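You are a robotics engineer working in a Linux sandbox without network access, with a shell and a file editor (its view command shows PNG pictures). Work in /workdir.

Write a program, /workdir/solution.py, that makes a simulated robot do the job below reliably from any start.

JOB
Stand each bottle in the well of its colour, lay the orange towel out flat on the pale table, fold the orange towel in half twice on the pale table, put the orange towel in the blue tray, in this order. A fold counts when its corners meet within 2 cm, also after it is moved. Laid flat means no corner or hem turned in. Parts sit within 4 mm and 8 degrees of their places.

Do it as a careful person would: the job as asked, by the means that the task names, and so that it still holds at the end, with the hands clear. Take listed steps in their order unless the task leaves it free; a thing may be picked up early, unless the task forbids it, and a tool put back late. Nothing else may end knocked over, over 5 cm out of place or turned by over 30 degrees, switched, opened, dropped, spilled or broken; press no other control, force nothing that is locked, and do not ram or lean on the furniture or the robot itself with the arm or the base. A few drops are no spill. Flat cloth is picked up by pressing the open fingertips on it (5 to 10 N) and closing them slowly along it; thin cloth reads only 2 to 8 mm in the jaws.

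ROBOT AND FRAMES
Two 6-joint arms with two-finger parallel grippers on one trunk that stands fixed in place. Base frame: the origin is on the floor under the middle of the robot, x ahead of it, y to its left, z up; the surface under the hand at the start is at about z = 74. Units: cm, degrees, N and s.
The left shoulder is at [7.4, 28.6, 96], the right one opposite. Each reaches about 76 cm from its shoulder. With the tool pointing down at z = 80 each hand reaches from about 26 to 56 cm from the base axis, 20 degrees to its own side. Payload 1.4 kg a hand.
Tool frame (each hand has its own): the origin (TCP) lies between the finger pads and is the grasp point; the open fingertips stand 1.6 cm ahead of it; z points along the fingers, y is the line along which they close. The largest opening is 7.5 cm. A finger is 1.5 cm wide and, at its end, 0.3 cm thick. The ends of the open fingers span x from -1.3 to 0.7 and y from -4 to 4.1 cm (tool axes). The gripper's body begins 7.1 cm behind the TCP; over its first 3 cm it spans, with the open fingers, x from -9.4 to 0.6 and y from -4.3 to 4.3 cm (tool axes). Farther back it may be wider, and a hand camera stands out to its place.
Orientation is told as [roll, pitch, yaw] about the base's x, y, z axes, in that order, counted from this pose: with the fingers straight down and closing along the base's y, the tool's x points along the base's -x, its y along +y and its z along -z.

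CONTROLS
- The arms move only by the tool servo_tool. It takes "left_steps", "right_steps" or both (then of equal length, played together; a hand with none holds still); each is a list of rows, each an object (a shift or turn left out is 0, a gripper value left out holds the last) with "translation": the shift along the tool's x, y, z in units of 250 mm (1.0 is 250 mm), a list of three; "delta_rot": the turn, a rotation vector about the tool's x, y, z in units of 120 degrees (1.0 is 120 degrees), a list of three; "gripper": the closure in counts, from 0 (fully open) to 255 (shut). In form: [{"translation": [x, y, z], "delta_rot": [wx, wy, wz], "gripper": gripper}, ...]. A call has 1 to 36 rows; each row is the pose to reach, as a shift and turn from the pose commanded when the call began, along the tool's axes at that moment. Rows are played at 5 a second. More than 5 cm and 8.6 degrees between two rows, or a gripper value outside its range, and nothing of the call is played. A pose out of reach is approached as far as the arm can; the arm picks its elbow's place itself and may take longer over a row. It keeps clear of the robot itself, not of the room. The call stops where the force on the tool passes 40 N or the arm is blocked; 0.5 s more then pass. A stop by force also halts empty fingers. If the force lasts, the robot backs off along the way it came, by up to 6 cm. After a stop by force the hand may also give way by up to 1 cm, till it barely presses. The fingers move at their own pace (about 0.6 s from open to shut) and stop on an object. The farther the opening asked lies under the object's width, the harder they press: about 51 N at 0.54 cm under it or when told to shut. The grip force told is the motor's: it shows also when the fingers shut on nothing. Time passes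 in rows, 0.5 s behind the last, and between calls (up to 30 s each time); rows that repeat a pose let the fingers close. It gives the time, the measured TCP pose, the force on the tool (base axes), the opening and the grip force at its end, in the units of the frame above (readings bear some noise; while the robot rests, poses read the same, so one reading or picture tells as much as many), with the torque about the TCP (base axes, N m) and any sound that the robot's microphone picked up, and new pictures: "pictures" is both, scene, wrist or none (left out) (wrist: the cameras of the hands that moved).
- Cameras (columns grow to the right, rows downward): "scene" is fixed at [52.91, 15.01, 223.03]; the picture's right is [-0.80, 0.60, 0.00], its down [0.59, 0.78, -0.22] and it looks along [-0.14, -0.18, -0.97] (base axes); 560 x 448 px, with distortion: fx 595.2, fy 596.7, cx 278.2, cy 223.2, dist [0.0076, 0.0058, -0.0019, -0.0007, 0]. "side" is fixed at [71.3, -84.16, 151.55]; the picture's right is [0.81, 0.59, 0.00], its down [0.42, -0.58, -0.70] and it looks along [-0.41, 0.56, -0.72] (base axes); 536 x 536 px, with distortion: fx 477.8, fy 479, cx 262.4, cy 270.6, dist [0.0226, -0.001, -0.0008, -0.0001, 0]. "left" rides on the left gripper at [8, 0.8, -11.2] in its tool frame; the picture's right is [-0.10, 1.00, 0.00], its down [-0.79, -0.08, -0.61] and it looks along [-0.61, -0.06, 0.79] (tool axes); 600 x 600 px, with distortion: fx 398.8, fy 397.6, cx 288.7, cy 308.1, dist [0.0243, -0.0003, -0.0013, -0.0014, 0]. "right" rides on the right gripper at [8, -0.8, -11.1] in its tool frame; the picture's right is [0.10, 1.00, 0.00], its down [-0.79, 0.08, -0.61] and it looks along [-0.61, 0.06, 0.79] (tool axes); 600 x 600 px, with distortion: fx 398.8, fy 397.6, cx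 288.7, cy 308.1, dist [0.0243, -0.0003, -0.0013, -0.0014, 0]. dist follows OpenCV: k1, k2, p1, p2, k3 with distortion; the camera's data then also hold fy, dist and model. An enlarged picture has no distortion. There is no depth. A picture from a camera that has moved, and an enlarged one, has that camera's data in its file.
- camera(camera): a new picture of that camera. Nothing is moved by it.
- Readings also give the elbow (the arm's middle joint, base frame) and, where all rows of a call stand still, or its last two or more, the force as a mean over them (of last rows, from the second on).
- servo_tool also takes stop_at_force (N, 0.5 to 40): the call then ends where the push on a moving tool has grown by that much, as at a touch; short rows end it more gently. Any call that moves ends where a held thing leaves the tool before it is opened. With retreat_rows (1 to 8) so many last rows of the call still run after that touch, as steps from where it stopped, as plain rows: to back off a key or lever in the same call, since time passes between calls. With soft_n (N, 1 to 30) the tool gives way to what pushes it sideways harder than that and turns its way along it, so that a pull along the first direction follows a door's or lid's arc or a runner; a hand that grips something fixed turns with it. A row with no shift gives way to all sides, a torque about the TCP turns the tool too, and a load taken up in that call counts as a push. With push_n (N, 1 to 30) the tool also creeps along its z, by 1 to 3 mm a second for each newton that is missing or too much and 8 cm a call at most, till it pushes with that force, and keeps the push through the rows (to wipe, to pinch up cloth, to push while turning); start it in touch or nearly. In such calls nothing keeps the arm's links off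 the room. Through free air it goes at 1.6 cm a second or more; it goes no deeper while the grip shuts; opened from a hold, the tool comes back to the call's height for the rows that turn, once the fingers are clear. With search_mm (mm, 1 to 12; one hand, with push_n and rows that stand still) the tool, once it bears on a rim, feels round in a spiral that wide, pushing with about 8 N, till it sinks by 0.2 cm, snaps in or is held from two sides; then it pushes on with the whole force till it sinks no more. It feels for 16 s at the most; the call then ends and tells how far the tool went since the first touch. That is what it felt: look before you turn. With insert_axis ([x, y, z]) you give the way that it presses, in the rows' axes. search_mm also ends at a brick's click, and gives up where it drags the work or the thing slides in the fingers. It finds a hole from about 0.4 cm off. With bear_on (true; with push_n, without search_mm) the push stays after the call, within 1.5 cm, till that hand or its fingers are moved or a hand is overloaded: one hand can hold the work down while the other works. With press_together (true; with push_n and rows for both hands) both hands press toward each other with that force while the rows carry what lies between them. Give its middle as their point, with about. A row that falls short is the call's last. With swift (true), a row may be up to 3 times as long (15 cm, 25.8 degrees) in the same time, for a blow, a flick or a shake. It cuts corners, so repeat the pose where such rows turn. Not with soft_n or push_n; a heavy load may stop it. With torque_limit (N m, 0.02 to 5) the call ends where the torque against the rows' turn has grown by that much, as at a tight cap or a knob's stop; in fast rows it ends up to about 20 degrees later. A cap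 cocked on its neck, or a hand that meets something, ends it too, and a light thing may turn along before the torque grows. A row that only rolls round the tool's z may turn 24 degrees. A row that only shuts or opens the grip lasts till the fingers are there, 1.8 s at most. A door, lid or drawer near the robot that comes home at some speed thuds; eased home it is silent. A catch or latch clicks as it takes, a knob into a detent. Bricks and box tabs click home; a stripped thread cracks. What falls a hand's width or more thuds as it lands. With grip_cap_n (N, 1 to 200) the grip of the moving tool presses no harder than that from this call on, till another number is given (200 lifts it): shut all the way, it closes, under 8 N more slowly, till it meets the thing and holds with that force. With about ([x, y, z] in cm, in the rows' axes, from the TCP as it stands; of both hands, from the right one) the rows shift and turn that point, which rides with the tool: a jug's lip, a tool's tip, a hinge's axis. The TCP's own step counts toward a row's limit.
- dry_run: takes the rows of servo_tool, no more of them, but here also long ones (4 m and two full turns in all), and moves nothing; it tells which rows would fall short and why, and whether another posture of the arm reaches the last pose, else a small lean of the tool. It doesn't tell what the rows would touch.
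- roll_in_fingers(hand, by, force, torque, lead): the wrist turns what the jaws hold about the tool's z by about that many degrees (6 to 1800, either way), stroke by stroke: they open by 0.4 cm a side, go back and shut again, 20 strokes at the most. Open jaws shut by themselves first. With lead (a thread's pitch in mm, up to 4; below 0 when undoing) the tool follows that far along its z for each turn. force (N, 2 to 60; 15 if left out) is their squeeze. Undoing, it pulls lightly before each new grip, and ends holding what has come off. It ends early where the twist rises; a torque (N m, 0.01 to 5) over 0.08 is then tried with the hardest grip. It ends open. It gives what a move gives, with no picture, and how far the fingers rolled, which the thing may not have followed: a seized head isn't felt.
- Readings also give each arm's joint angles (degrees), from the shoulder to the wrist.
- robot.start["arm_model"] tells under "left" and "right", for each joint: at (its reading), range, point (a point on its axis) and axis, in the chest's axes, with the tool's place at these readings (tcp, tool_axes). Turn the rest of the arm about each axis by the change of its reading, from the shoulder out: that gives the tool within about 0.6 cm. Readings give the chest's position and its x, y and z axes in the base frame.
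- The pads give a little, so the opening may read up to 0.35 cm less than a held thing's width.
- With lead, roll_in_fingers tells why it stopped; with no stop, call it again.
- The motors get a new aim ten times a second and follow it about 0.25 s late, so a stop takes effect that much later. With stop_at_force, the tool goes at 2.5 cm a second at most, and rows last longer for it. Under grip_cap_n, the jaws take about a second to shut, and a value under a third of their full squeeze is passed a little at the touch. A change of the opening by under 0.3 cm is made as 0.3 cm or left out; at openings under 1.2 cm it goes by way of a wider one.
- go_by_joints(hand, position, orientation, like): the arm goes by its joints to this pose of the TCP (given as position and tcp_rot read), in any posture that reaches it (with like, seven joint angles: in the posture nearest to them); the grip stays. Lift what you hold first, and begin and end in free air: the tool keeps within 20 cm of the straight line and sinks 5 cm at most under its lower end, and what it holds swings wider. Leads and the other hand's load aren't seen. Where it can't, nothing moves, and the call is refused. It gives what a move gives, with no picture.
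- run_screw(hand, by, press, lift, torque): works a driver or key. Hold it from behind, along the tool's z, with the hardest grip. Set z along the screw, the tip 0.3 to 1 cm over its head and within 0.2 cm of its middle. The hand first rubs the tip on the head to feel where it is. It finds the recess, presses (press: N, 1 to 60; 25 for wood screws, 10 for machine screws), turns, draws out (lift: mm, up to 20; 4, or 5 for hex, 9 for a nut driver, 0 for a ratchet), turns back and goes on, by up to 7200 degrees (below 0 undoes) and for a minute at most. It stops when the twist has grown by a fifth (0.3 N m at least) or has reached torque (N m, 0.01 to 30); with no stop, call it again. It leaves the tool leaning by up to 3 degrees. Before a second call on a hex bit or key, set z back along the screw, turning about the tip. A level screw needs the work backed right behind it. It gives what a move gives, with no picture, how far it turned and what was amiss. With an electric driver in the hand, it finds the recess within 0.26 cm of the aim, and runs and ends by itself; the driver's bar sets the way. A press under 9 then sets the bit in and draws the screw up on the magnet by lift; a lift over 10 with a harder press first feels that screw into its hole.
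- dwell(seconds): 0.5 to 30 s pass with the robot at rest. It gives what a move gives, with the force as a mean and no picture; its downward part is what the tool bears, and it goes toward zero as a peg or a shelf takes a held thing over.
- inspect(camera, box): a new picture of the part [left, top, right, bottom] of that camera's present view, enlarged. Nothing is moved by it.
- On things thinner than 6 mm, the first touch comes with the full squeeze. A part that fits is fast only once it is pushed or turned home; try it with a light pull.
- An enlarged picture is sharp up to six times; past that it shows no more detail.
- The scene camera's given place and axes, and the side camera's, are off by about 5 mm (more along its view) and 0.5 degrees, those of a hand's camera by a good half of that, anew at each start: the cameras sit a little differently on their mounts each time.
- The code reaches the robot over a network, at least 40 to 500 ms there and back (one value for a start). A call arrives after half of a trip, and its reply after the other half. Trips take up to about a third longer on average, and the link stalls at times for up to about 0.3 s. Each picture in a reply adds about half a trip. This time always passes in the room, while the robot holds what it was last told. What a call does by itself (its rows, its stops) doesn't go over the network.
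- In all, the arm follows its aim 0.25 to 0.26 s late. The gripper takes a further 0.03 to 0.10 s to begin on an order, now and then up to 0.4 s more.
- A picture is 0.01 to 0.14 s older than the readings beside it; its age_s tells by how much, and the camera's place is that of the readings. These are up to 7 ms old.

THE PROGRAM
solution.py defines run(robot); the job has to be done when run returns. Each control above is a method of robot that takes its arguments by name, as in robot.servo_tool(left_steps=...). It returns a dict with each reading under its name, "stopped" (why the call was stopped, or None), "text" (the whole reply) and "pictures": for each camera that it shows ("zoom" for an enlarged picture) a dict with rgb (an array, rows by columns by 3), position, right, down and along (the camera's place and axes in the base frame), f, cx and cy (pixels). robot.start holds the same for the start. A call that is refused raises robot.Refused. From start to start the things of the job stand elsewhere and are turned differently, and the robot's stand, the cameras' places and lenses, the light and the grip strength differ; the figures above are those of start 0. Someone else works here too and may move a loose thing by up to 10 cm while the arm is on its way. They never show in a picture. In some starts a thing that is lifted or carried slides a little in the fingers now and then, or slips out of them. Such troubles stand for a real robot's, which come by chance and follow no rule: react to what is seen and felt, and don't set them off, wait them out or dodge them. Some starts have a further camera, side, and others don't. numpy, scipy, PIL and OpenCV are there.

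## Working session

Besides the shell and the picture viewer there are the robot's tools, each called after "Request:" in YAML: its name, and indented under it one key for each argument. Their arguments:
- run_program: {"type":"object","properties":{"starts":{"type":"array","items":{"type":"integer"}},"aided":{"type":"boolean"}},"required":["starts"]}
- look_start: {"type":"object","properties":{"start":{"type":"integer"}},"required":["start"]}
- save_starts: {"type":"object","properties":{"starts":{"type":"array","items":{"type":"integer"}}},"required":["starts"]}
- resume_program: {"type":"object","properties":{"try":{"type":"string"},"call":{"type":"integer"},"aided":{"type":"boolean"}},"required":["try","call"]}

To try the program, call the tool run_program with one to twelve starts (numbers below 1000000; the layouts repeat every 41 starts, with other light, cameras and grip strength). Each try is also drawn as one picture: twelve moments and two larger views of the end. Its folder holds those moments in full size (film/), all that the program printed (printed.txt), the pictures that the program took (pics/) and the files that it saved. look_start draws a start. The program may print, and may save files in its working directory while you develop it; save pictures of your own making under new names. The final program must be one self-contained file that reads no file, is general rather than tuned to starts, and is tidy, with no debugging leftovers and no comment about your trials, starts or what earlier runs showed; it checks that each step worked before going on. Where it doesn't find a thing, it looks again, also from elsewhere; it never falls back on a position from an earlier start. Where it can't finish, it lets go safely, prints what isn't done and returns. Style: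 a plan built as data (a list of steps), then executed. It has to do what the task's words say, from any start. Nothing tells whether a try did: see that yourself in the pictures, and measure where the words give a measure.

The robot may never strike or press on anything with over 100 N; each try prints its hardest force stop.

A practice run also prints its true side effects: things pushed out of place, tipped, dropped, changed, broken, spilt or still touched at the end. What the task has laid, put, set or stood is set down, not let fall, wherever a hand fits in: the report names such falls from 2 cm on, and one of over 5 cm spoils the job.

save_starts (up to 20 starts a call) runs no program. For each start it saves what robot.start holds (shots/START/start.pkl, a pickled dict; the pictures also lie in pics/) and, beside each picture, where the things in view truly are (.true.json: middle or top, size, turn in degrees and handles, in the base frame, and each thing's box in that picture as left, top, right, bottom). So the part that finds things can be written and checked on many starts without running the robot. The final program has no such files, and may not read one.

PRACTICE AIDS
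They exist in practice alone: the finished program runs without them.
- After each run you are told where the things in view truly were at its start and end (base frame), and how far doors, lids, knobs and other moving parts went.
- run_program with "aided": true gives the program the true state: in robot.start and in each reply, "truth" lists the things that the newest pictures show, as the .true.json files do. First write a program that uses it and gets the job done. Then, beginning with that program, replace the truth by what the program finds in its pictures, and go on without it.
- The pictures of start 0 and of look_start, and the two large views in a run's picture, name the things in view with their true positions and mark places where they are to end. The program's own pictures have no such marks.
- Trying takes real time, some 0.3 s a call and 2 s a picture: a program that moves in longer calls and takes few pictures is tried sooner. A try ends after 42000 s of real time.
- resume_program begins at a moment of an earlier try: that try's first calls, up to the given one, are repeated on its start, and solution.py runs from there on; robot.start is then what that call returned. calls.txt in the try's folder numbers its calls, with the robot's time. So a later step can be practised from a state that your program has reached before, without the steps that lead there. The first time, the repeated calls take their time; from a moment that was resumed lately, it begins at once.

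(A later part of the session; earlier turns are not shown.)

```bash
cd /workdir && time ONLY=short,far dev/w.sh; cat > /tmp/c.py <<'EOF'
import sys,os; sys.path.insert(0,'/workdir/dev');os.chdir('/tmp')
from b1 import *
for s in (18,3,0):
    F=Fake(s);rig=Rig(F)
    rig.travel({hand: [Pose(np.clip(arm.aim.p, [0, -30, 96], [60, 30, 130]), arm.aim.R)] for hand, arm in rig.arms.items()})
    clear_view(rig, Grid((26, -30), (70, 35), 6).points(), [])
    _c=rig.commands;E=[]
    def cm(w,sp):
        r=_c(w,sp)
        if 'left' in r: E.append(skeleton('left',inverse('left',stacked(r['left'])))[0][:,1].max().round(1))
        return r
    rig.commands=cm
    for reach,inward,z,lean,spin in CALIBRATION_STATIONS:
        approach(rig, {hand: Pose(at_height(shoulder(hand) + reach* heading(-side * inward), z),attitude(-side * inward, lean) @ turn("z", -side * spin)) for hand, side in HANDS.items()}, [], opening=0.0, rest=1)
    print(s,F.t,E)
EOF
python3 /tmp/c.py
```

```text
Traceback (most recent call last):
  File "/workdir/dev/w1.py", line 47, in <module>
    room.towel=sheet(frame(placed(lane,[36,-8,0]),30),20,20);room.laid=shake_out;do('far',lambda:flatten_towel(rig,room))
                                                                                 ~~^^^^^^^^^^^^^^^^^^^^^^^^^^^^^^^^^^^^^^
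  File "/workdir/dev/w1.py", line 36, in do
    try: sol.survey_towel(rig,room);f()
                                    ~^^
  File "/workdir/dev/w1.py", line 47, in <lambda>
    room.towel=sheet(frame(placed(lane,[36,-8,0]),30),20,20);room.laid=shake_out;do('far',lambda:flatten_towel(rig,room))
                                                                                                 ~~~~~~~~~~~~~^^^^^^^^^^
  File "/workdir/dev/sol.py", line 2167, in flatten_towel
    yaws, span = take_short_edge(rig, room, lane, last == "folded")
                 ~~~~~~~~~~~~~~~^^^^^^^^^^^^^^^^^^^^^^^^^^^^^^^^^^^
  File "/workdir/dev/sol.py", line 2099, in take_short_edge
    catch_lowest(rig, room, opposite(high))
    ~~~~~~~~~~~~^^^^^^^^^^^^^^^^^^^^^^^^^^^
  File "/workdir/dev/w1.py", line 25, in catch2
    def catch2(*a): _catch(*a);S['L'].pop(0)
                    ~~~~~~^^^^
  File "/workdir/dev/sol.py", line 2025, in catch_lowest
    lowest, start = find_lowest(rig, room, hand), rig.arms[hand].aim
                    ~~~~~~~~~~~^^^^^^^^^^^^^^^^^
  File "/workdir/dev/sol.py", line 2013, in find_lowest
    sight = sight_lowest(rig.hand_view(hand), top)
  File "/workdir/dev/w1.py", line 28, in <lambda>
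    sol.sight_lowest=lambda cam,top:(cam.p,unit(top-S['L'][0]*UP+3*heading(s*77)-cam.p))
                                                    ~~~~~~^^^
IndexError: list index out of range
Traceback (most recent call last):
  File "/workdir/dev/w1.py", line 47, in <module>
    room.towel=sheet(frame(placed(lane,[36,-8,0]),30),20,20);room.laid=shake_out;do('far',lambda:flatten_towel(rig,room))
                                                                                 ~~^^^^^^^^^^^^^^^^^^^^^^^^^^^^^^^^^^^^^^
  File "/workdir/dev/w1.py", line 36, in do
    try: sol.survey_towel(rig,room);f()
                                    ~^^
  File "/workdir/dev/w1.py", line 47, in <lambda>
    room.towel=sheet(frame(placed(lane,[36,-8,0]),30),20,20);room.laid=shake_out;do('far',lambda:flatten_towel(rig,room))
                                                                                                 ~~~~~~~~~~~~~^^^^^^^^^^
  File "/workdir/dev/sol.py", line 2167, in flatten_towel
    yaws, span = take_short_edge(rig, room, lane, last == "folded")
                 ~~~~~~~~~~~~~~~^^^^^^^^^^^^^^^^^^^^^^^^^^^^^^^^^^^
  File "/workdir/dev/sol.py", line 2099, in take_short_edge
    catch_lowest(rig, room, opposite(high))
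    ~~~~~~~~~~~~^^^^^^^^^^^^^^^^^^^^^^^^^^^
  File "/workdir/dev/w1.py", line 25, in catch2
    def catch2(*a): _catch(*a);S['L'].pop(0)
                    ~~~~~~^^^^
  File "/workdir/dev/sol.py", line 2025, in catch_lowest
    lowest, start = find_lowest(rig, room, hand), rig.arms[hand].aim
                    ~~~~~~~~~~~^^^^^^^^^^^^^^^^^
  File "/workdir/dev/sol.py", line 2013, in find_lowest
    sight = sight_lowest(rig.hand_view(hand), top)
  File "/workdir/dev/w1.py", line 28, in <lambda>
    sol.sight_lowest=lambda cam,top:(cam.p,unit(top-S['L'][0]*UP+3*heading(s*77)-cam.p))
                                                    ~~~~~~^^^
IndexError: list index out of range
18 21.5 [np.float64(32.9), np.float64(25.7), np.float64(24.0), np.float64(24.8), np.float64(28.2)]
3 16.7 [np.float64(28.9), np.float64(25.7), np.float64(24.0), np.float64(24.8), np.float64(28.2)]
0 16.7 [np.float64(28.9), np.float64(25.7), np.float64(24.0), np.float64(24.8), np.float64(28.2)]
real	0m18.535s
user	0m30.744s
sys	0m1.067s
```

```bash
cd /workdir && sed -i 's/44,50,48\] if s%2 else \[51,48\]/44,50,49] if s%2 else [52,49]/' dev/w1.py && time ONLY=short,far dev/w.sh
```

```text
real	1m8.936s
user	2m10.250s
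sys	0m5.259s
```

```bash
cd /workdir && python3 dev/g.py 059_start14 | sed -n 2,6p; grep -h TOWEL runs/059_start2/log.txt | sed -n '8,12p'; grep -h TOWEL runs/059_start14/log.txt | sed -n '6,8p'; grep -h 'tray ' runs/059_start2/log.txt | sed -n '10,15p'; for s in 2 7 13 14; do grep -hE 'take middle|pinned' runs/059_start$s/log.txt | sed 's/np.float64//g;s/array//g'; done; grep -hE 'take middle|pinned' runs/05[78]*/log.txt| sed 's/np.float64//g;s/array//g'; python3 dev/x5.py 059_start14,059_start2,059_start7,059_start13 'STEP fold the towel in half again' 0 25 7 260
```

```text
   3 quart ( -3.9  21.8 z 0.1) ( 17.1  10.0 z 2.8) ( 12.2   2.7 z 0.0)  pairs 12 22.1 34 8.8 23 24.0 14 12.5 | 13 19.7 24 24.9
   119 half L ( -0.4   1.2 z 0.4) R (  0.6   0.8 z 0.4)
   128 half L ( -0.3   1.0 z 0.4) R (  0.5   0.8 z 0.5)
   152 quart (  9.3  19.4 z 2.2) (  9.6  20.7 z 0.6) ( 10.0  19.7 z 0.1)  pairs 12 21.6 34 1.1 23 1.3 14 22.1 | 13 22.9 24 0.8
   169 quart (  2.3   0.6 z 0.5) (  6.6  -1.4 z 0.0) (  7.1   6.3 z 0.0)  pairs 12 2.4 34 7.8 23 4.7 14 9.5 | 13 6.7 24 7.4
[167 272s] TOWEL area 676.72 at [ 44.37 -15.58] -8.57 sides [29.27 22.33 29.29 22.55] ragged 0.82 flaws [0.6, 0.3, 0.4, 1.5]
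[176 291s] TOWEL area 664.73 at [ 42.94 -15.5 ] -2.48 sides [22.35 28.86 22.56 28.49] ragged 0.77 flaws [0.5, 0.4, 0.3, 1.5]
[200 322s] TOWEL area 347.41 at [ 50.97 -16.21] -0.59 sides [22.95 14.36 22.67 13.34] ragged 1.13 flaws [6.2, 0.3, 0.7, 1.7]
[217 347s] TOWEL area 337.07 at [ 39.71 -50.39] -16.69 sides [13.22 21.53 14.99 21.89] ragged 2.67 flaws [5.4, 3.2, 2.6, 41.2, 2.6]
[220 352s] TOWEL area 344.47 at [ 39.53 -51.11] -16.58 sides [13.4  21.78 15.03 22.12] ragged 2.68 flaws [5.5, 3.3, 2.9, 42.6, 2.2]
[120 188s] TOWEL area 690.24 at [ 43.09 -14.86] -2.14 sides [29.46 22.35 30.22 22.11] ragged 0.97 flaws [0.3, 4.6, 0.3, 0.3]
[129 208s] TOWEL area 676.89 at [ 42.3  -15.86] 0.49 sides [22.08 29.55 22.16 29.12] ragged 0.79 flaws [3.2, 0.2, 0.1, 0.8]
[153 239s] TOWEL area 392.32 at [ 49.42 -15.5 ] -3.28 sides [21.5  16.95 22.38 13.87] ragged 4.39 flaws [12.8, 23.1, 1.0, 0.1, 2.4, 1.0]
[175 291s] tray 0.23 [ 39.62 -50.86  74.  ] -24.67
[199 322s] tray 0.21 [ 39.92 -50.86  74.  ] 154.92
[200 322s] STEP put the towel in the tray 1
[209 338s] tray 0.19 [ 39.89 -50.95  74.  ] 155.56
[216 347s] tray 0.2 [ 39.91 -50.89  74.  ] -25.16
[219 352s] tray 0.2 [ 39.92 -50.86  74.  ] -25.17
[143 238s] take middle 0.92 [ 41.83 -15.84  74.  ] {'left': ((-107.0), ([-0.12, -0.39, -0.91])), 'right': ((73.0), ([ 0.,  0., -1.]))}
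[152 253s] pinned {'left': ([ 0.17, 11.66,  0.7 ]), 'right': ([  0.03, -12.96,   0.21])}
[75 138s] take middle 0.76 [ 43.33 -12.55  74.  ] {'left': ((-101.0), ([-0.04, -0.2 , -0.98])), 'right': ((79.0), ([ 0.02,  0.1 , -0.99]))}
[85 156s] pinned {'left': ([-0.06, 12.09,  0.13]), 'right': ([  0.01, -12.77,   0.4 ])}
[76 127s] take middle 0.57 [ 43.23 -11.6   74.  ] {'left': ((-102.0), ([-0.04, -0.2 , -0.98])), 'right': ((78.0), ([ 0.04,  0.2 , -0.98]))}
[87 145s] pinned {'left': ([ 0.19, 12.17,  0.77]), 'right': ([  0.2 , -12.2 ,   0.22])}
[95 151s] take middle 0.6 [ 41.56 -14.92  74.  ] {'left': ((-101.0), ([-0.04, -0.2 , -0.98])), 'right': ((79.0), ([ 0.04,  0.2 , -0.98]))}
[105 167s] pinned {'left': ([ 0.26, 12.05,  0.65]), 'right': ([  0.27, -12.27,   0.25])}
[8 0s] take middle 2.12 [ 49.56 -11.9   74.  ] {'left': ((-101.0), ([-0.12, -0.58, -0.81])), 'right': ((79.0), ([ 0.,  0., -1.]))}
[18 154s] pinned {'left': ([ 0.  , 11.35,  0.59]), 'right': ([  0.11, -13.04,   0.18])}
[8 0s] take middle 1.44 [ 49.56 -11.9   74.  ] {'left': ((-95.0), ([-0.05, -0.5 , -0.87])), 'right': ((85.0), ([ 0.,  0., -1.]))}
[18 155s] pinned {'left': ([ 0.07, 11.46,  0.52]), 'right': ([  0.21, -13.09,   0.2 ])}
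44
```

View /workdir/viz/a.jpg

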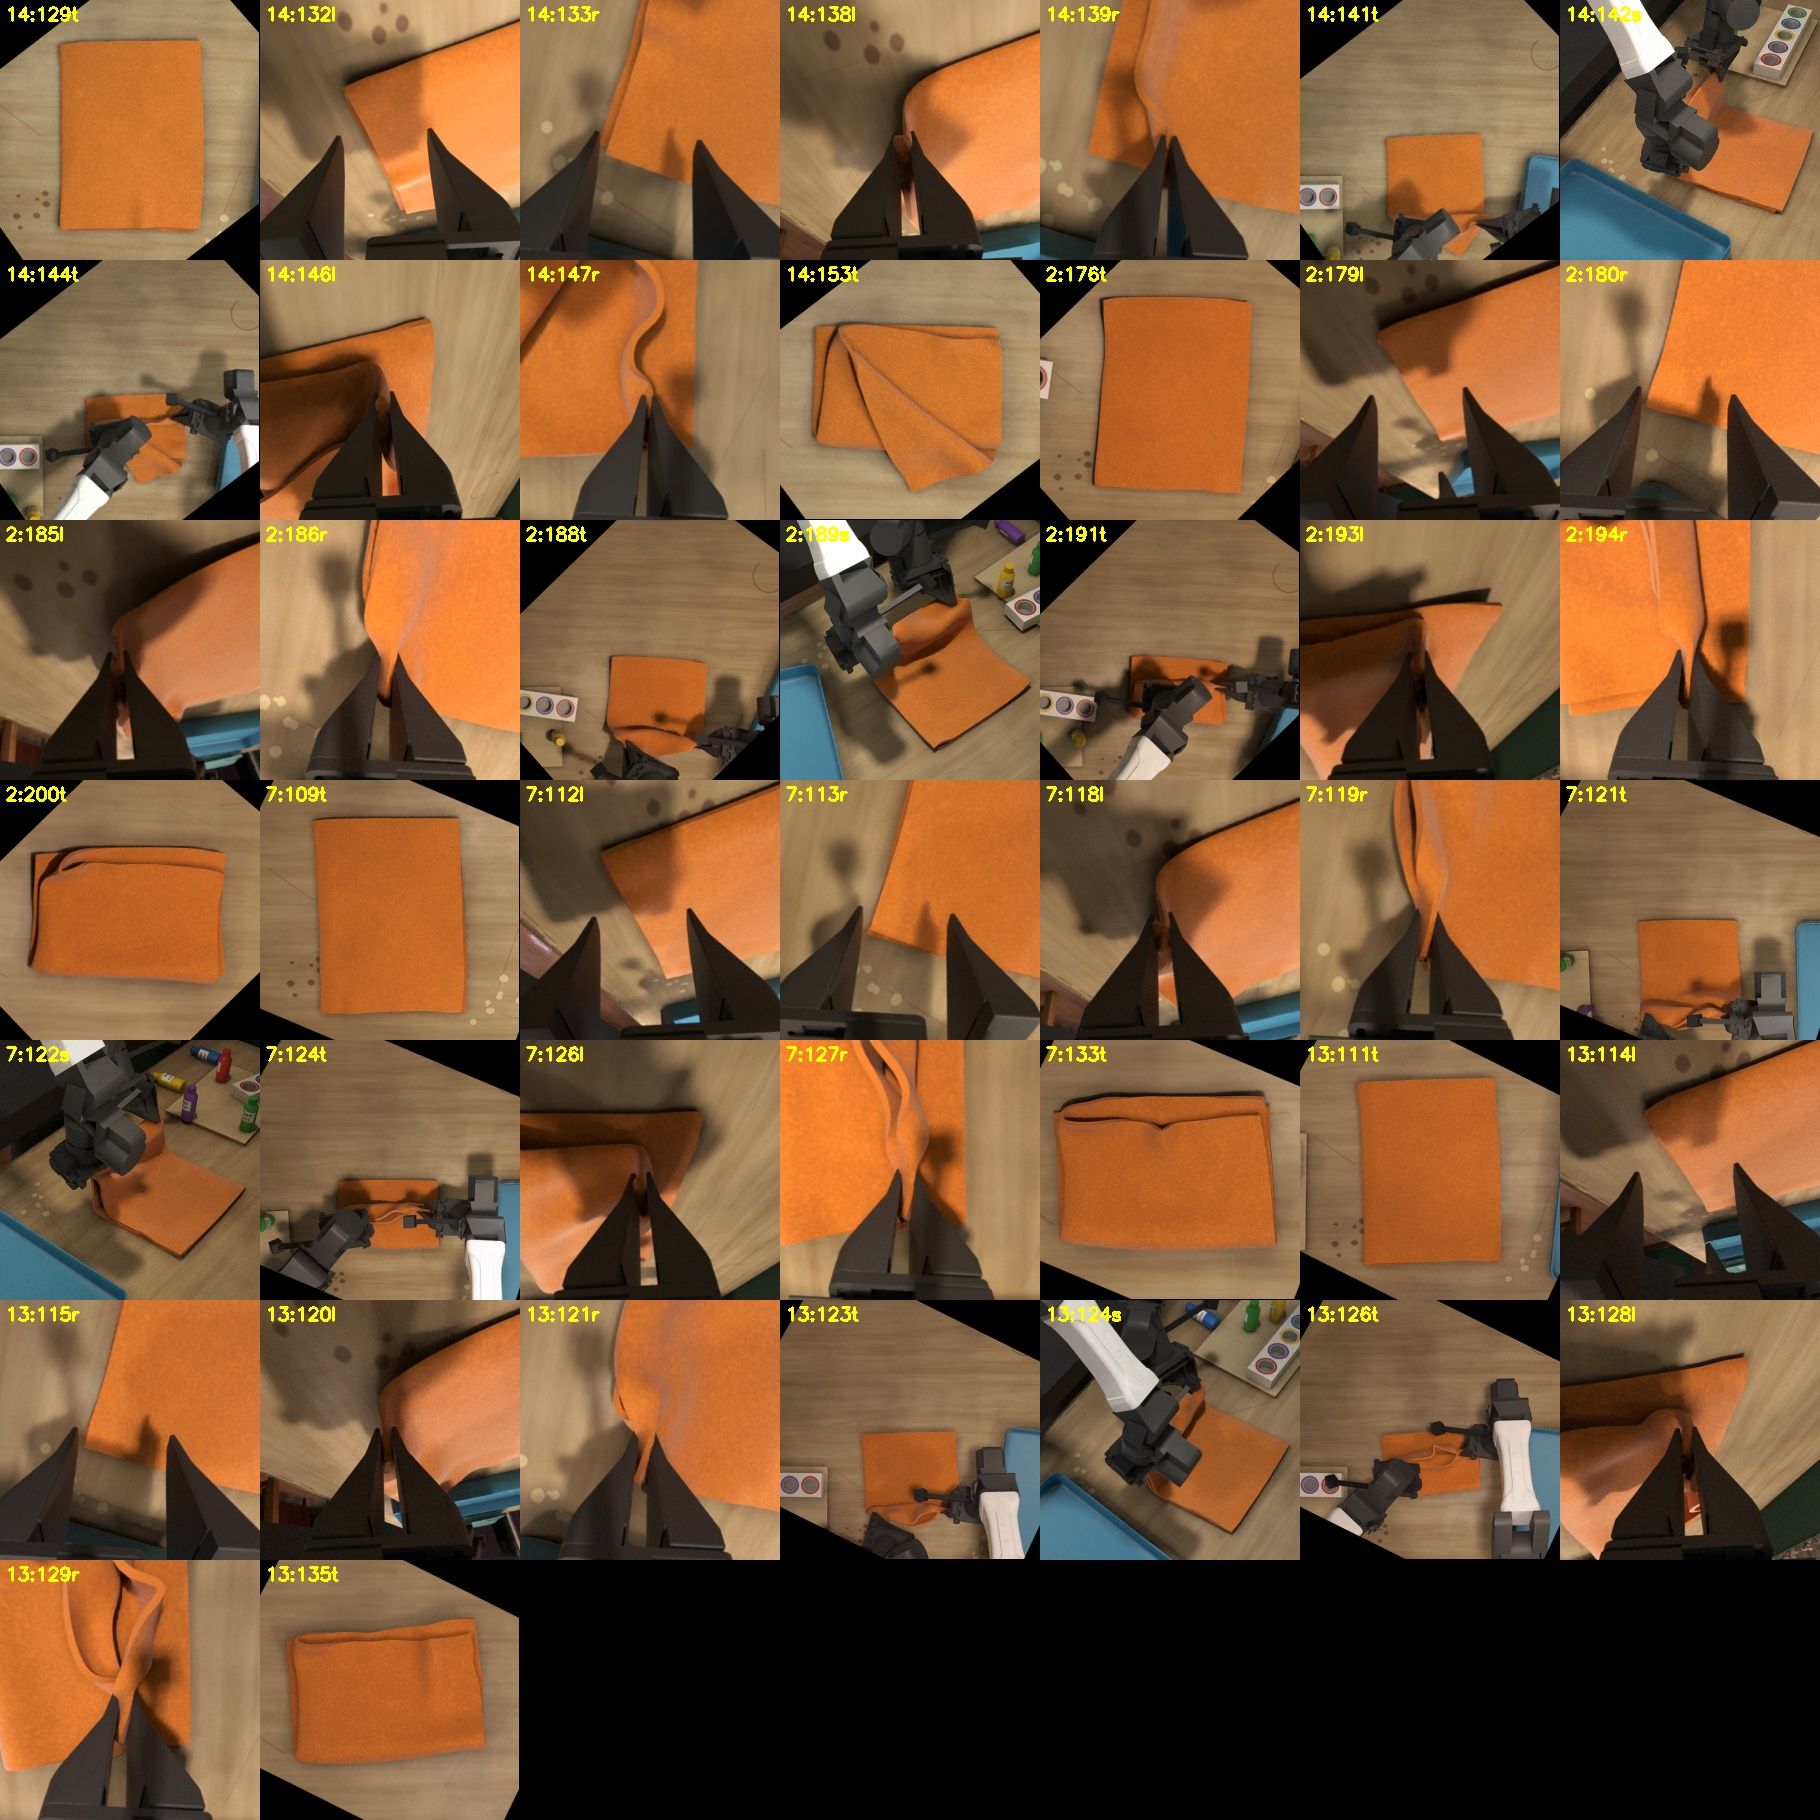

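```bash
cd /workdir && cat > dev/f4.py <<'EOF'
# f4.py RUNS: fold 2, where the right fingertips came down, in the hover view
import sys,os,re,glob;sys.path.insert(0,'/workdir/dev');os.chdir('/tmp')
from v import *
from sol import *
I=[];N=[]
for pre in sys.argv[1].split(','):
  for d in sorted(glob.glob('/workdir/runs/'+pre+'*')):
    r=os.path.basename(d);log=open(d+'/log.txt').read()
    for m in re.finditer(r'\[(\d+) \d+s\] STEP fold the towel in half again',log):
        n=int(m[1]);V=[v for v in views(r) if v.n>n and v.name=='right'][:1]
        for v in V:
            T=Pose(*v.tools['right']);w=v.openings['right'];P=np.array([placed(T,[[x,s*w/2,1.6] for x in (-.8,.7)]) for s in (-1,1)])-5*UP
            g=Grid.around(P.mean((0,1)),6,.03);im=np.ascontiguousarray(v.from_above(v.rgb,g,74.5))
            for p in P: cv2.line(im,*[tuple(int(k) for k in q) for q in g.pixel(p)],(0,0,255),2)
            I.append(im[::-1,::-1]);N.append(r[9:])
            print(r,P[...,2].ravel(),[re.sub(r' +',' ',x) for x in re.findall(r'\[(?:%s) \d+s\] +mv r tip (.*?) err.*? F (.*? w \S+)'%'|'.join(str(v.n+k) for k in (1,3,4)),log) for x in x])
montage(I,4,'/workdir/viz/a.jpg',N,400)
EOF
python3 dev/f4.py 059,055
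```

```text
059_start13 [74.5  74.95 75.19 75.65] ['[ 28.28 -21.17 75. ]', '[ 0.2 -0.3 2.5] w 5.7', '[ 30.58 -19.71 74.54]', '[-0.4 -3.1 6.5] w 0.78', '[ 30.96 -20.14 77.65]', '[ 1.2 0. -1. ] w 0.75']
059_start14 [74.5  75.12 75.21 75.82] ['[ 29.4 -24.11 75.41]', '[ 0.6 -1.6 13.2] w 5.93', '[ 31.37 -23.45 75.19]', '[-2.6 -1.4 6.5] w 0.38', '[ 31.98 -23.52 78.59]', '[-0.2 -0.3 -1.8] w 0.36']
059_start2 [74.53 74.99 75.26 75.71] ['[ 29.94 -23.33 75.27]', '[-0.3 -0.4 0.4] w 5.69', '[ 32.29 -22.09 74.55]', '[-2.4 -1.6 7.4] w 0.82', '[ 32.78 -22.47 77.67]', '[ 0. -0.3 -0.9] w 0.81']
059_start7 [74.54 75.14 75.26 75.86] ['[ 28.39 -21.43 75.3 ]', '[-0.6 1.4 1.3] w 5.71', '[ 30.66 -19.8 74.61]', '[-2. -3.4 6.2] w 0.84', '[ 31.2 -20.52 77.38]', '[ 0.3 -0.1 -2.4] w 0.82']
055_start10 [74.63 75.23 75.41 76.01] ['[ 29.17 -21.28 75.36]', '[-0.8 -0.5 0.7] w 5.94', '[ 31.23 -19.43 74.54]', '[-3.4 -1.5 8.1] w 0.75', '[ 31.75 -20.18 77.2 ]', '[-0.6 0.2 -0.4] w 0.7']
055_start4 [74.57 75.18 75.3  75.91] ['[ 28.11 -21.84 75.3 ]', '[ 0.1 -0.9 1.1] w 5.7', '[ 30.43 -20.35 74.43]', '[-1.2 -2.1 5.9] w 0.71', '[ 30.94 -20.92 77.32]', '[-0.1 0.1 -1.2] w 0.68']
055_start5 [74.62 75.08 75.37 75.83] ['[ 30.74 -27.15 75.14]', '[-1. 0.8 2.3] w 5.72', '[ 33. -25.33 74.24]', '[-2.6 -1.8 8.5] w 0.72', '[ 33.41 -25.8 77.11]', '[ 0.3 0.5 -1.9] w 0.72']
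```

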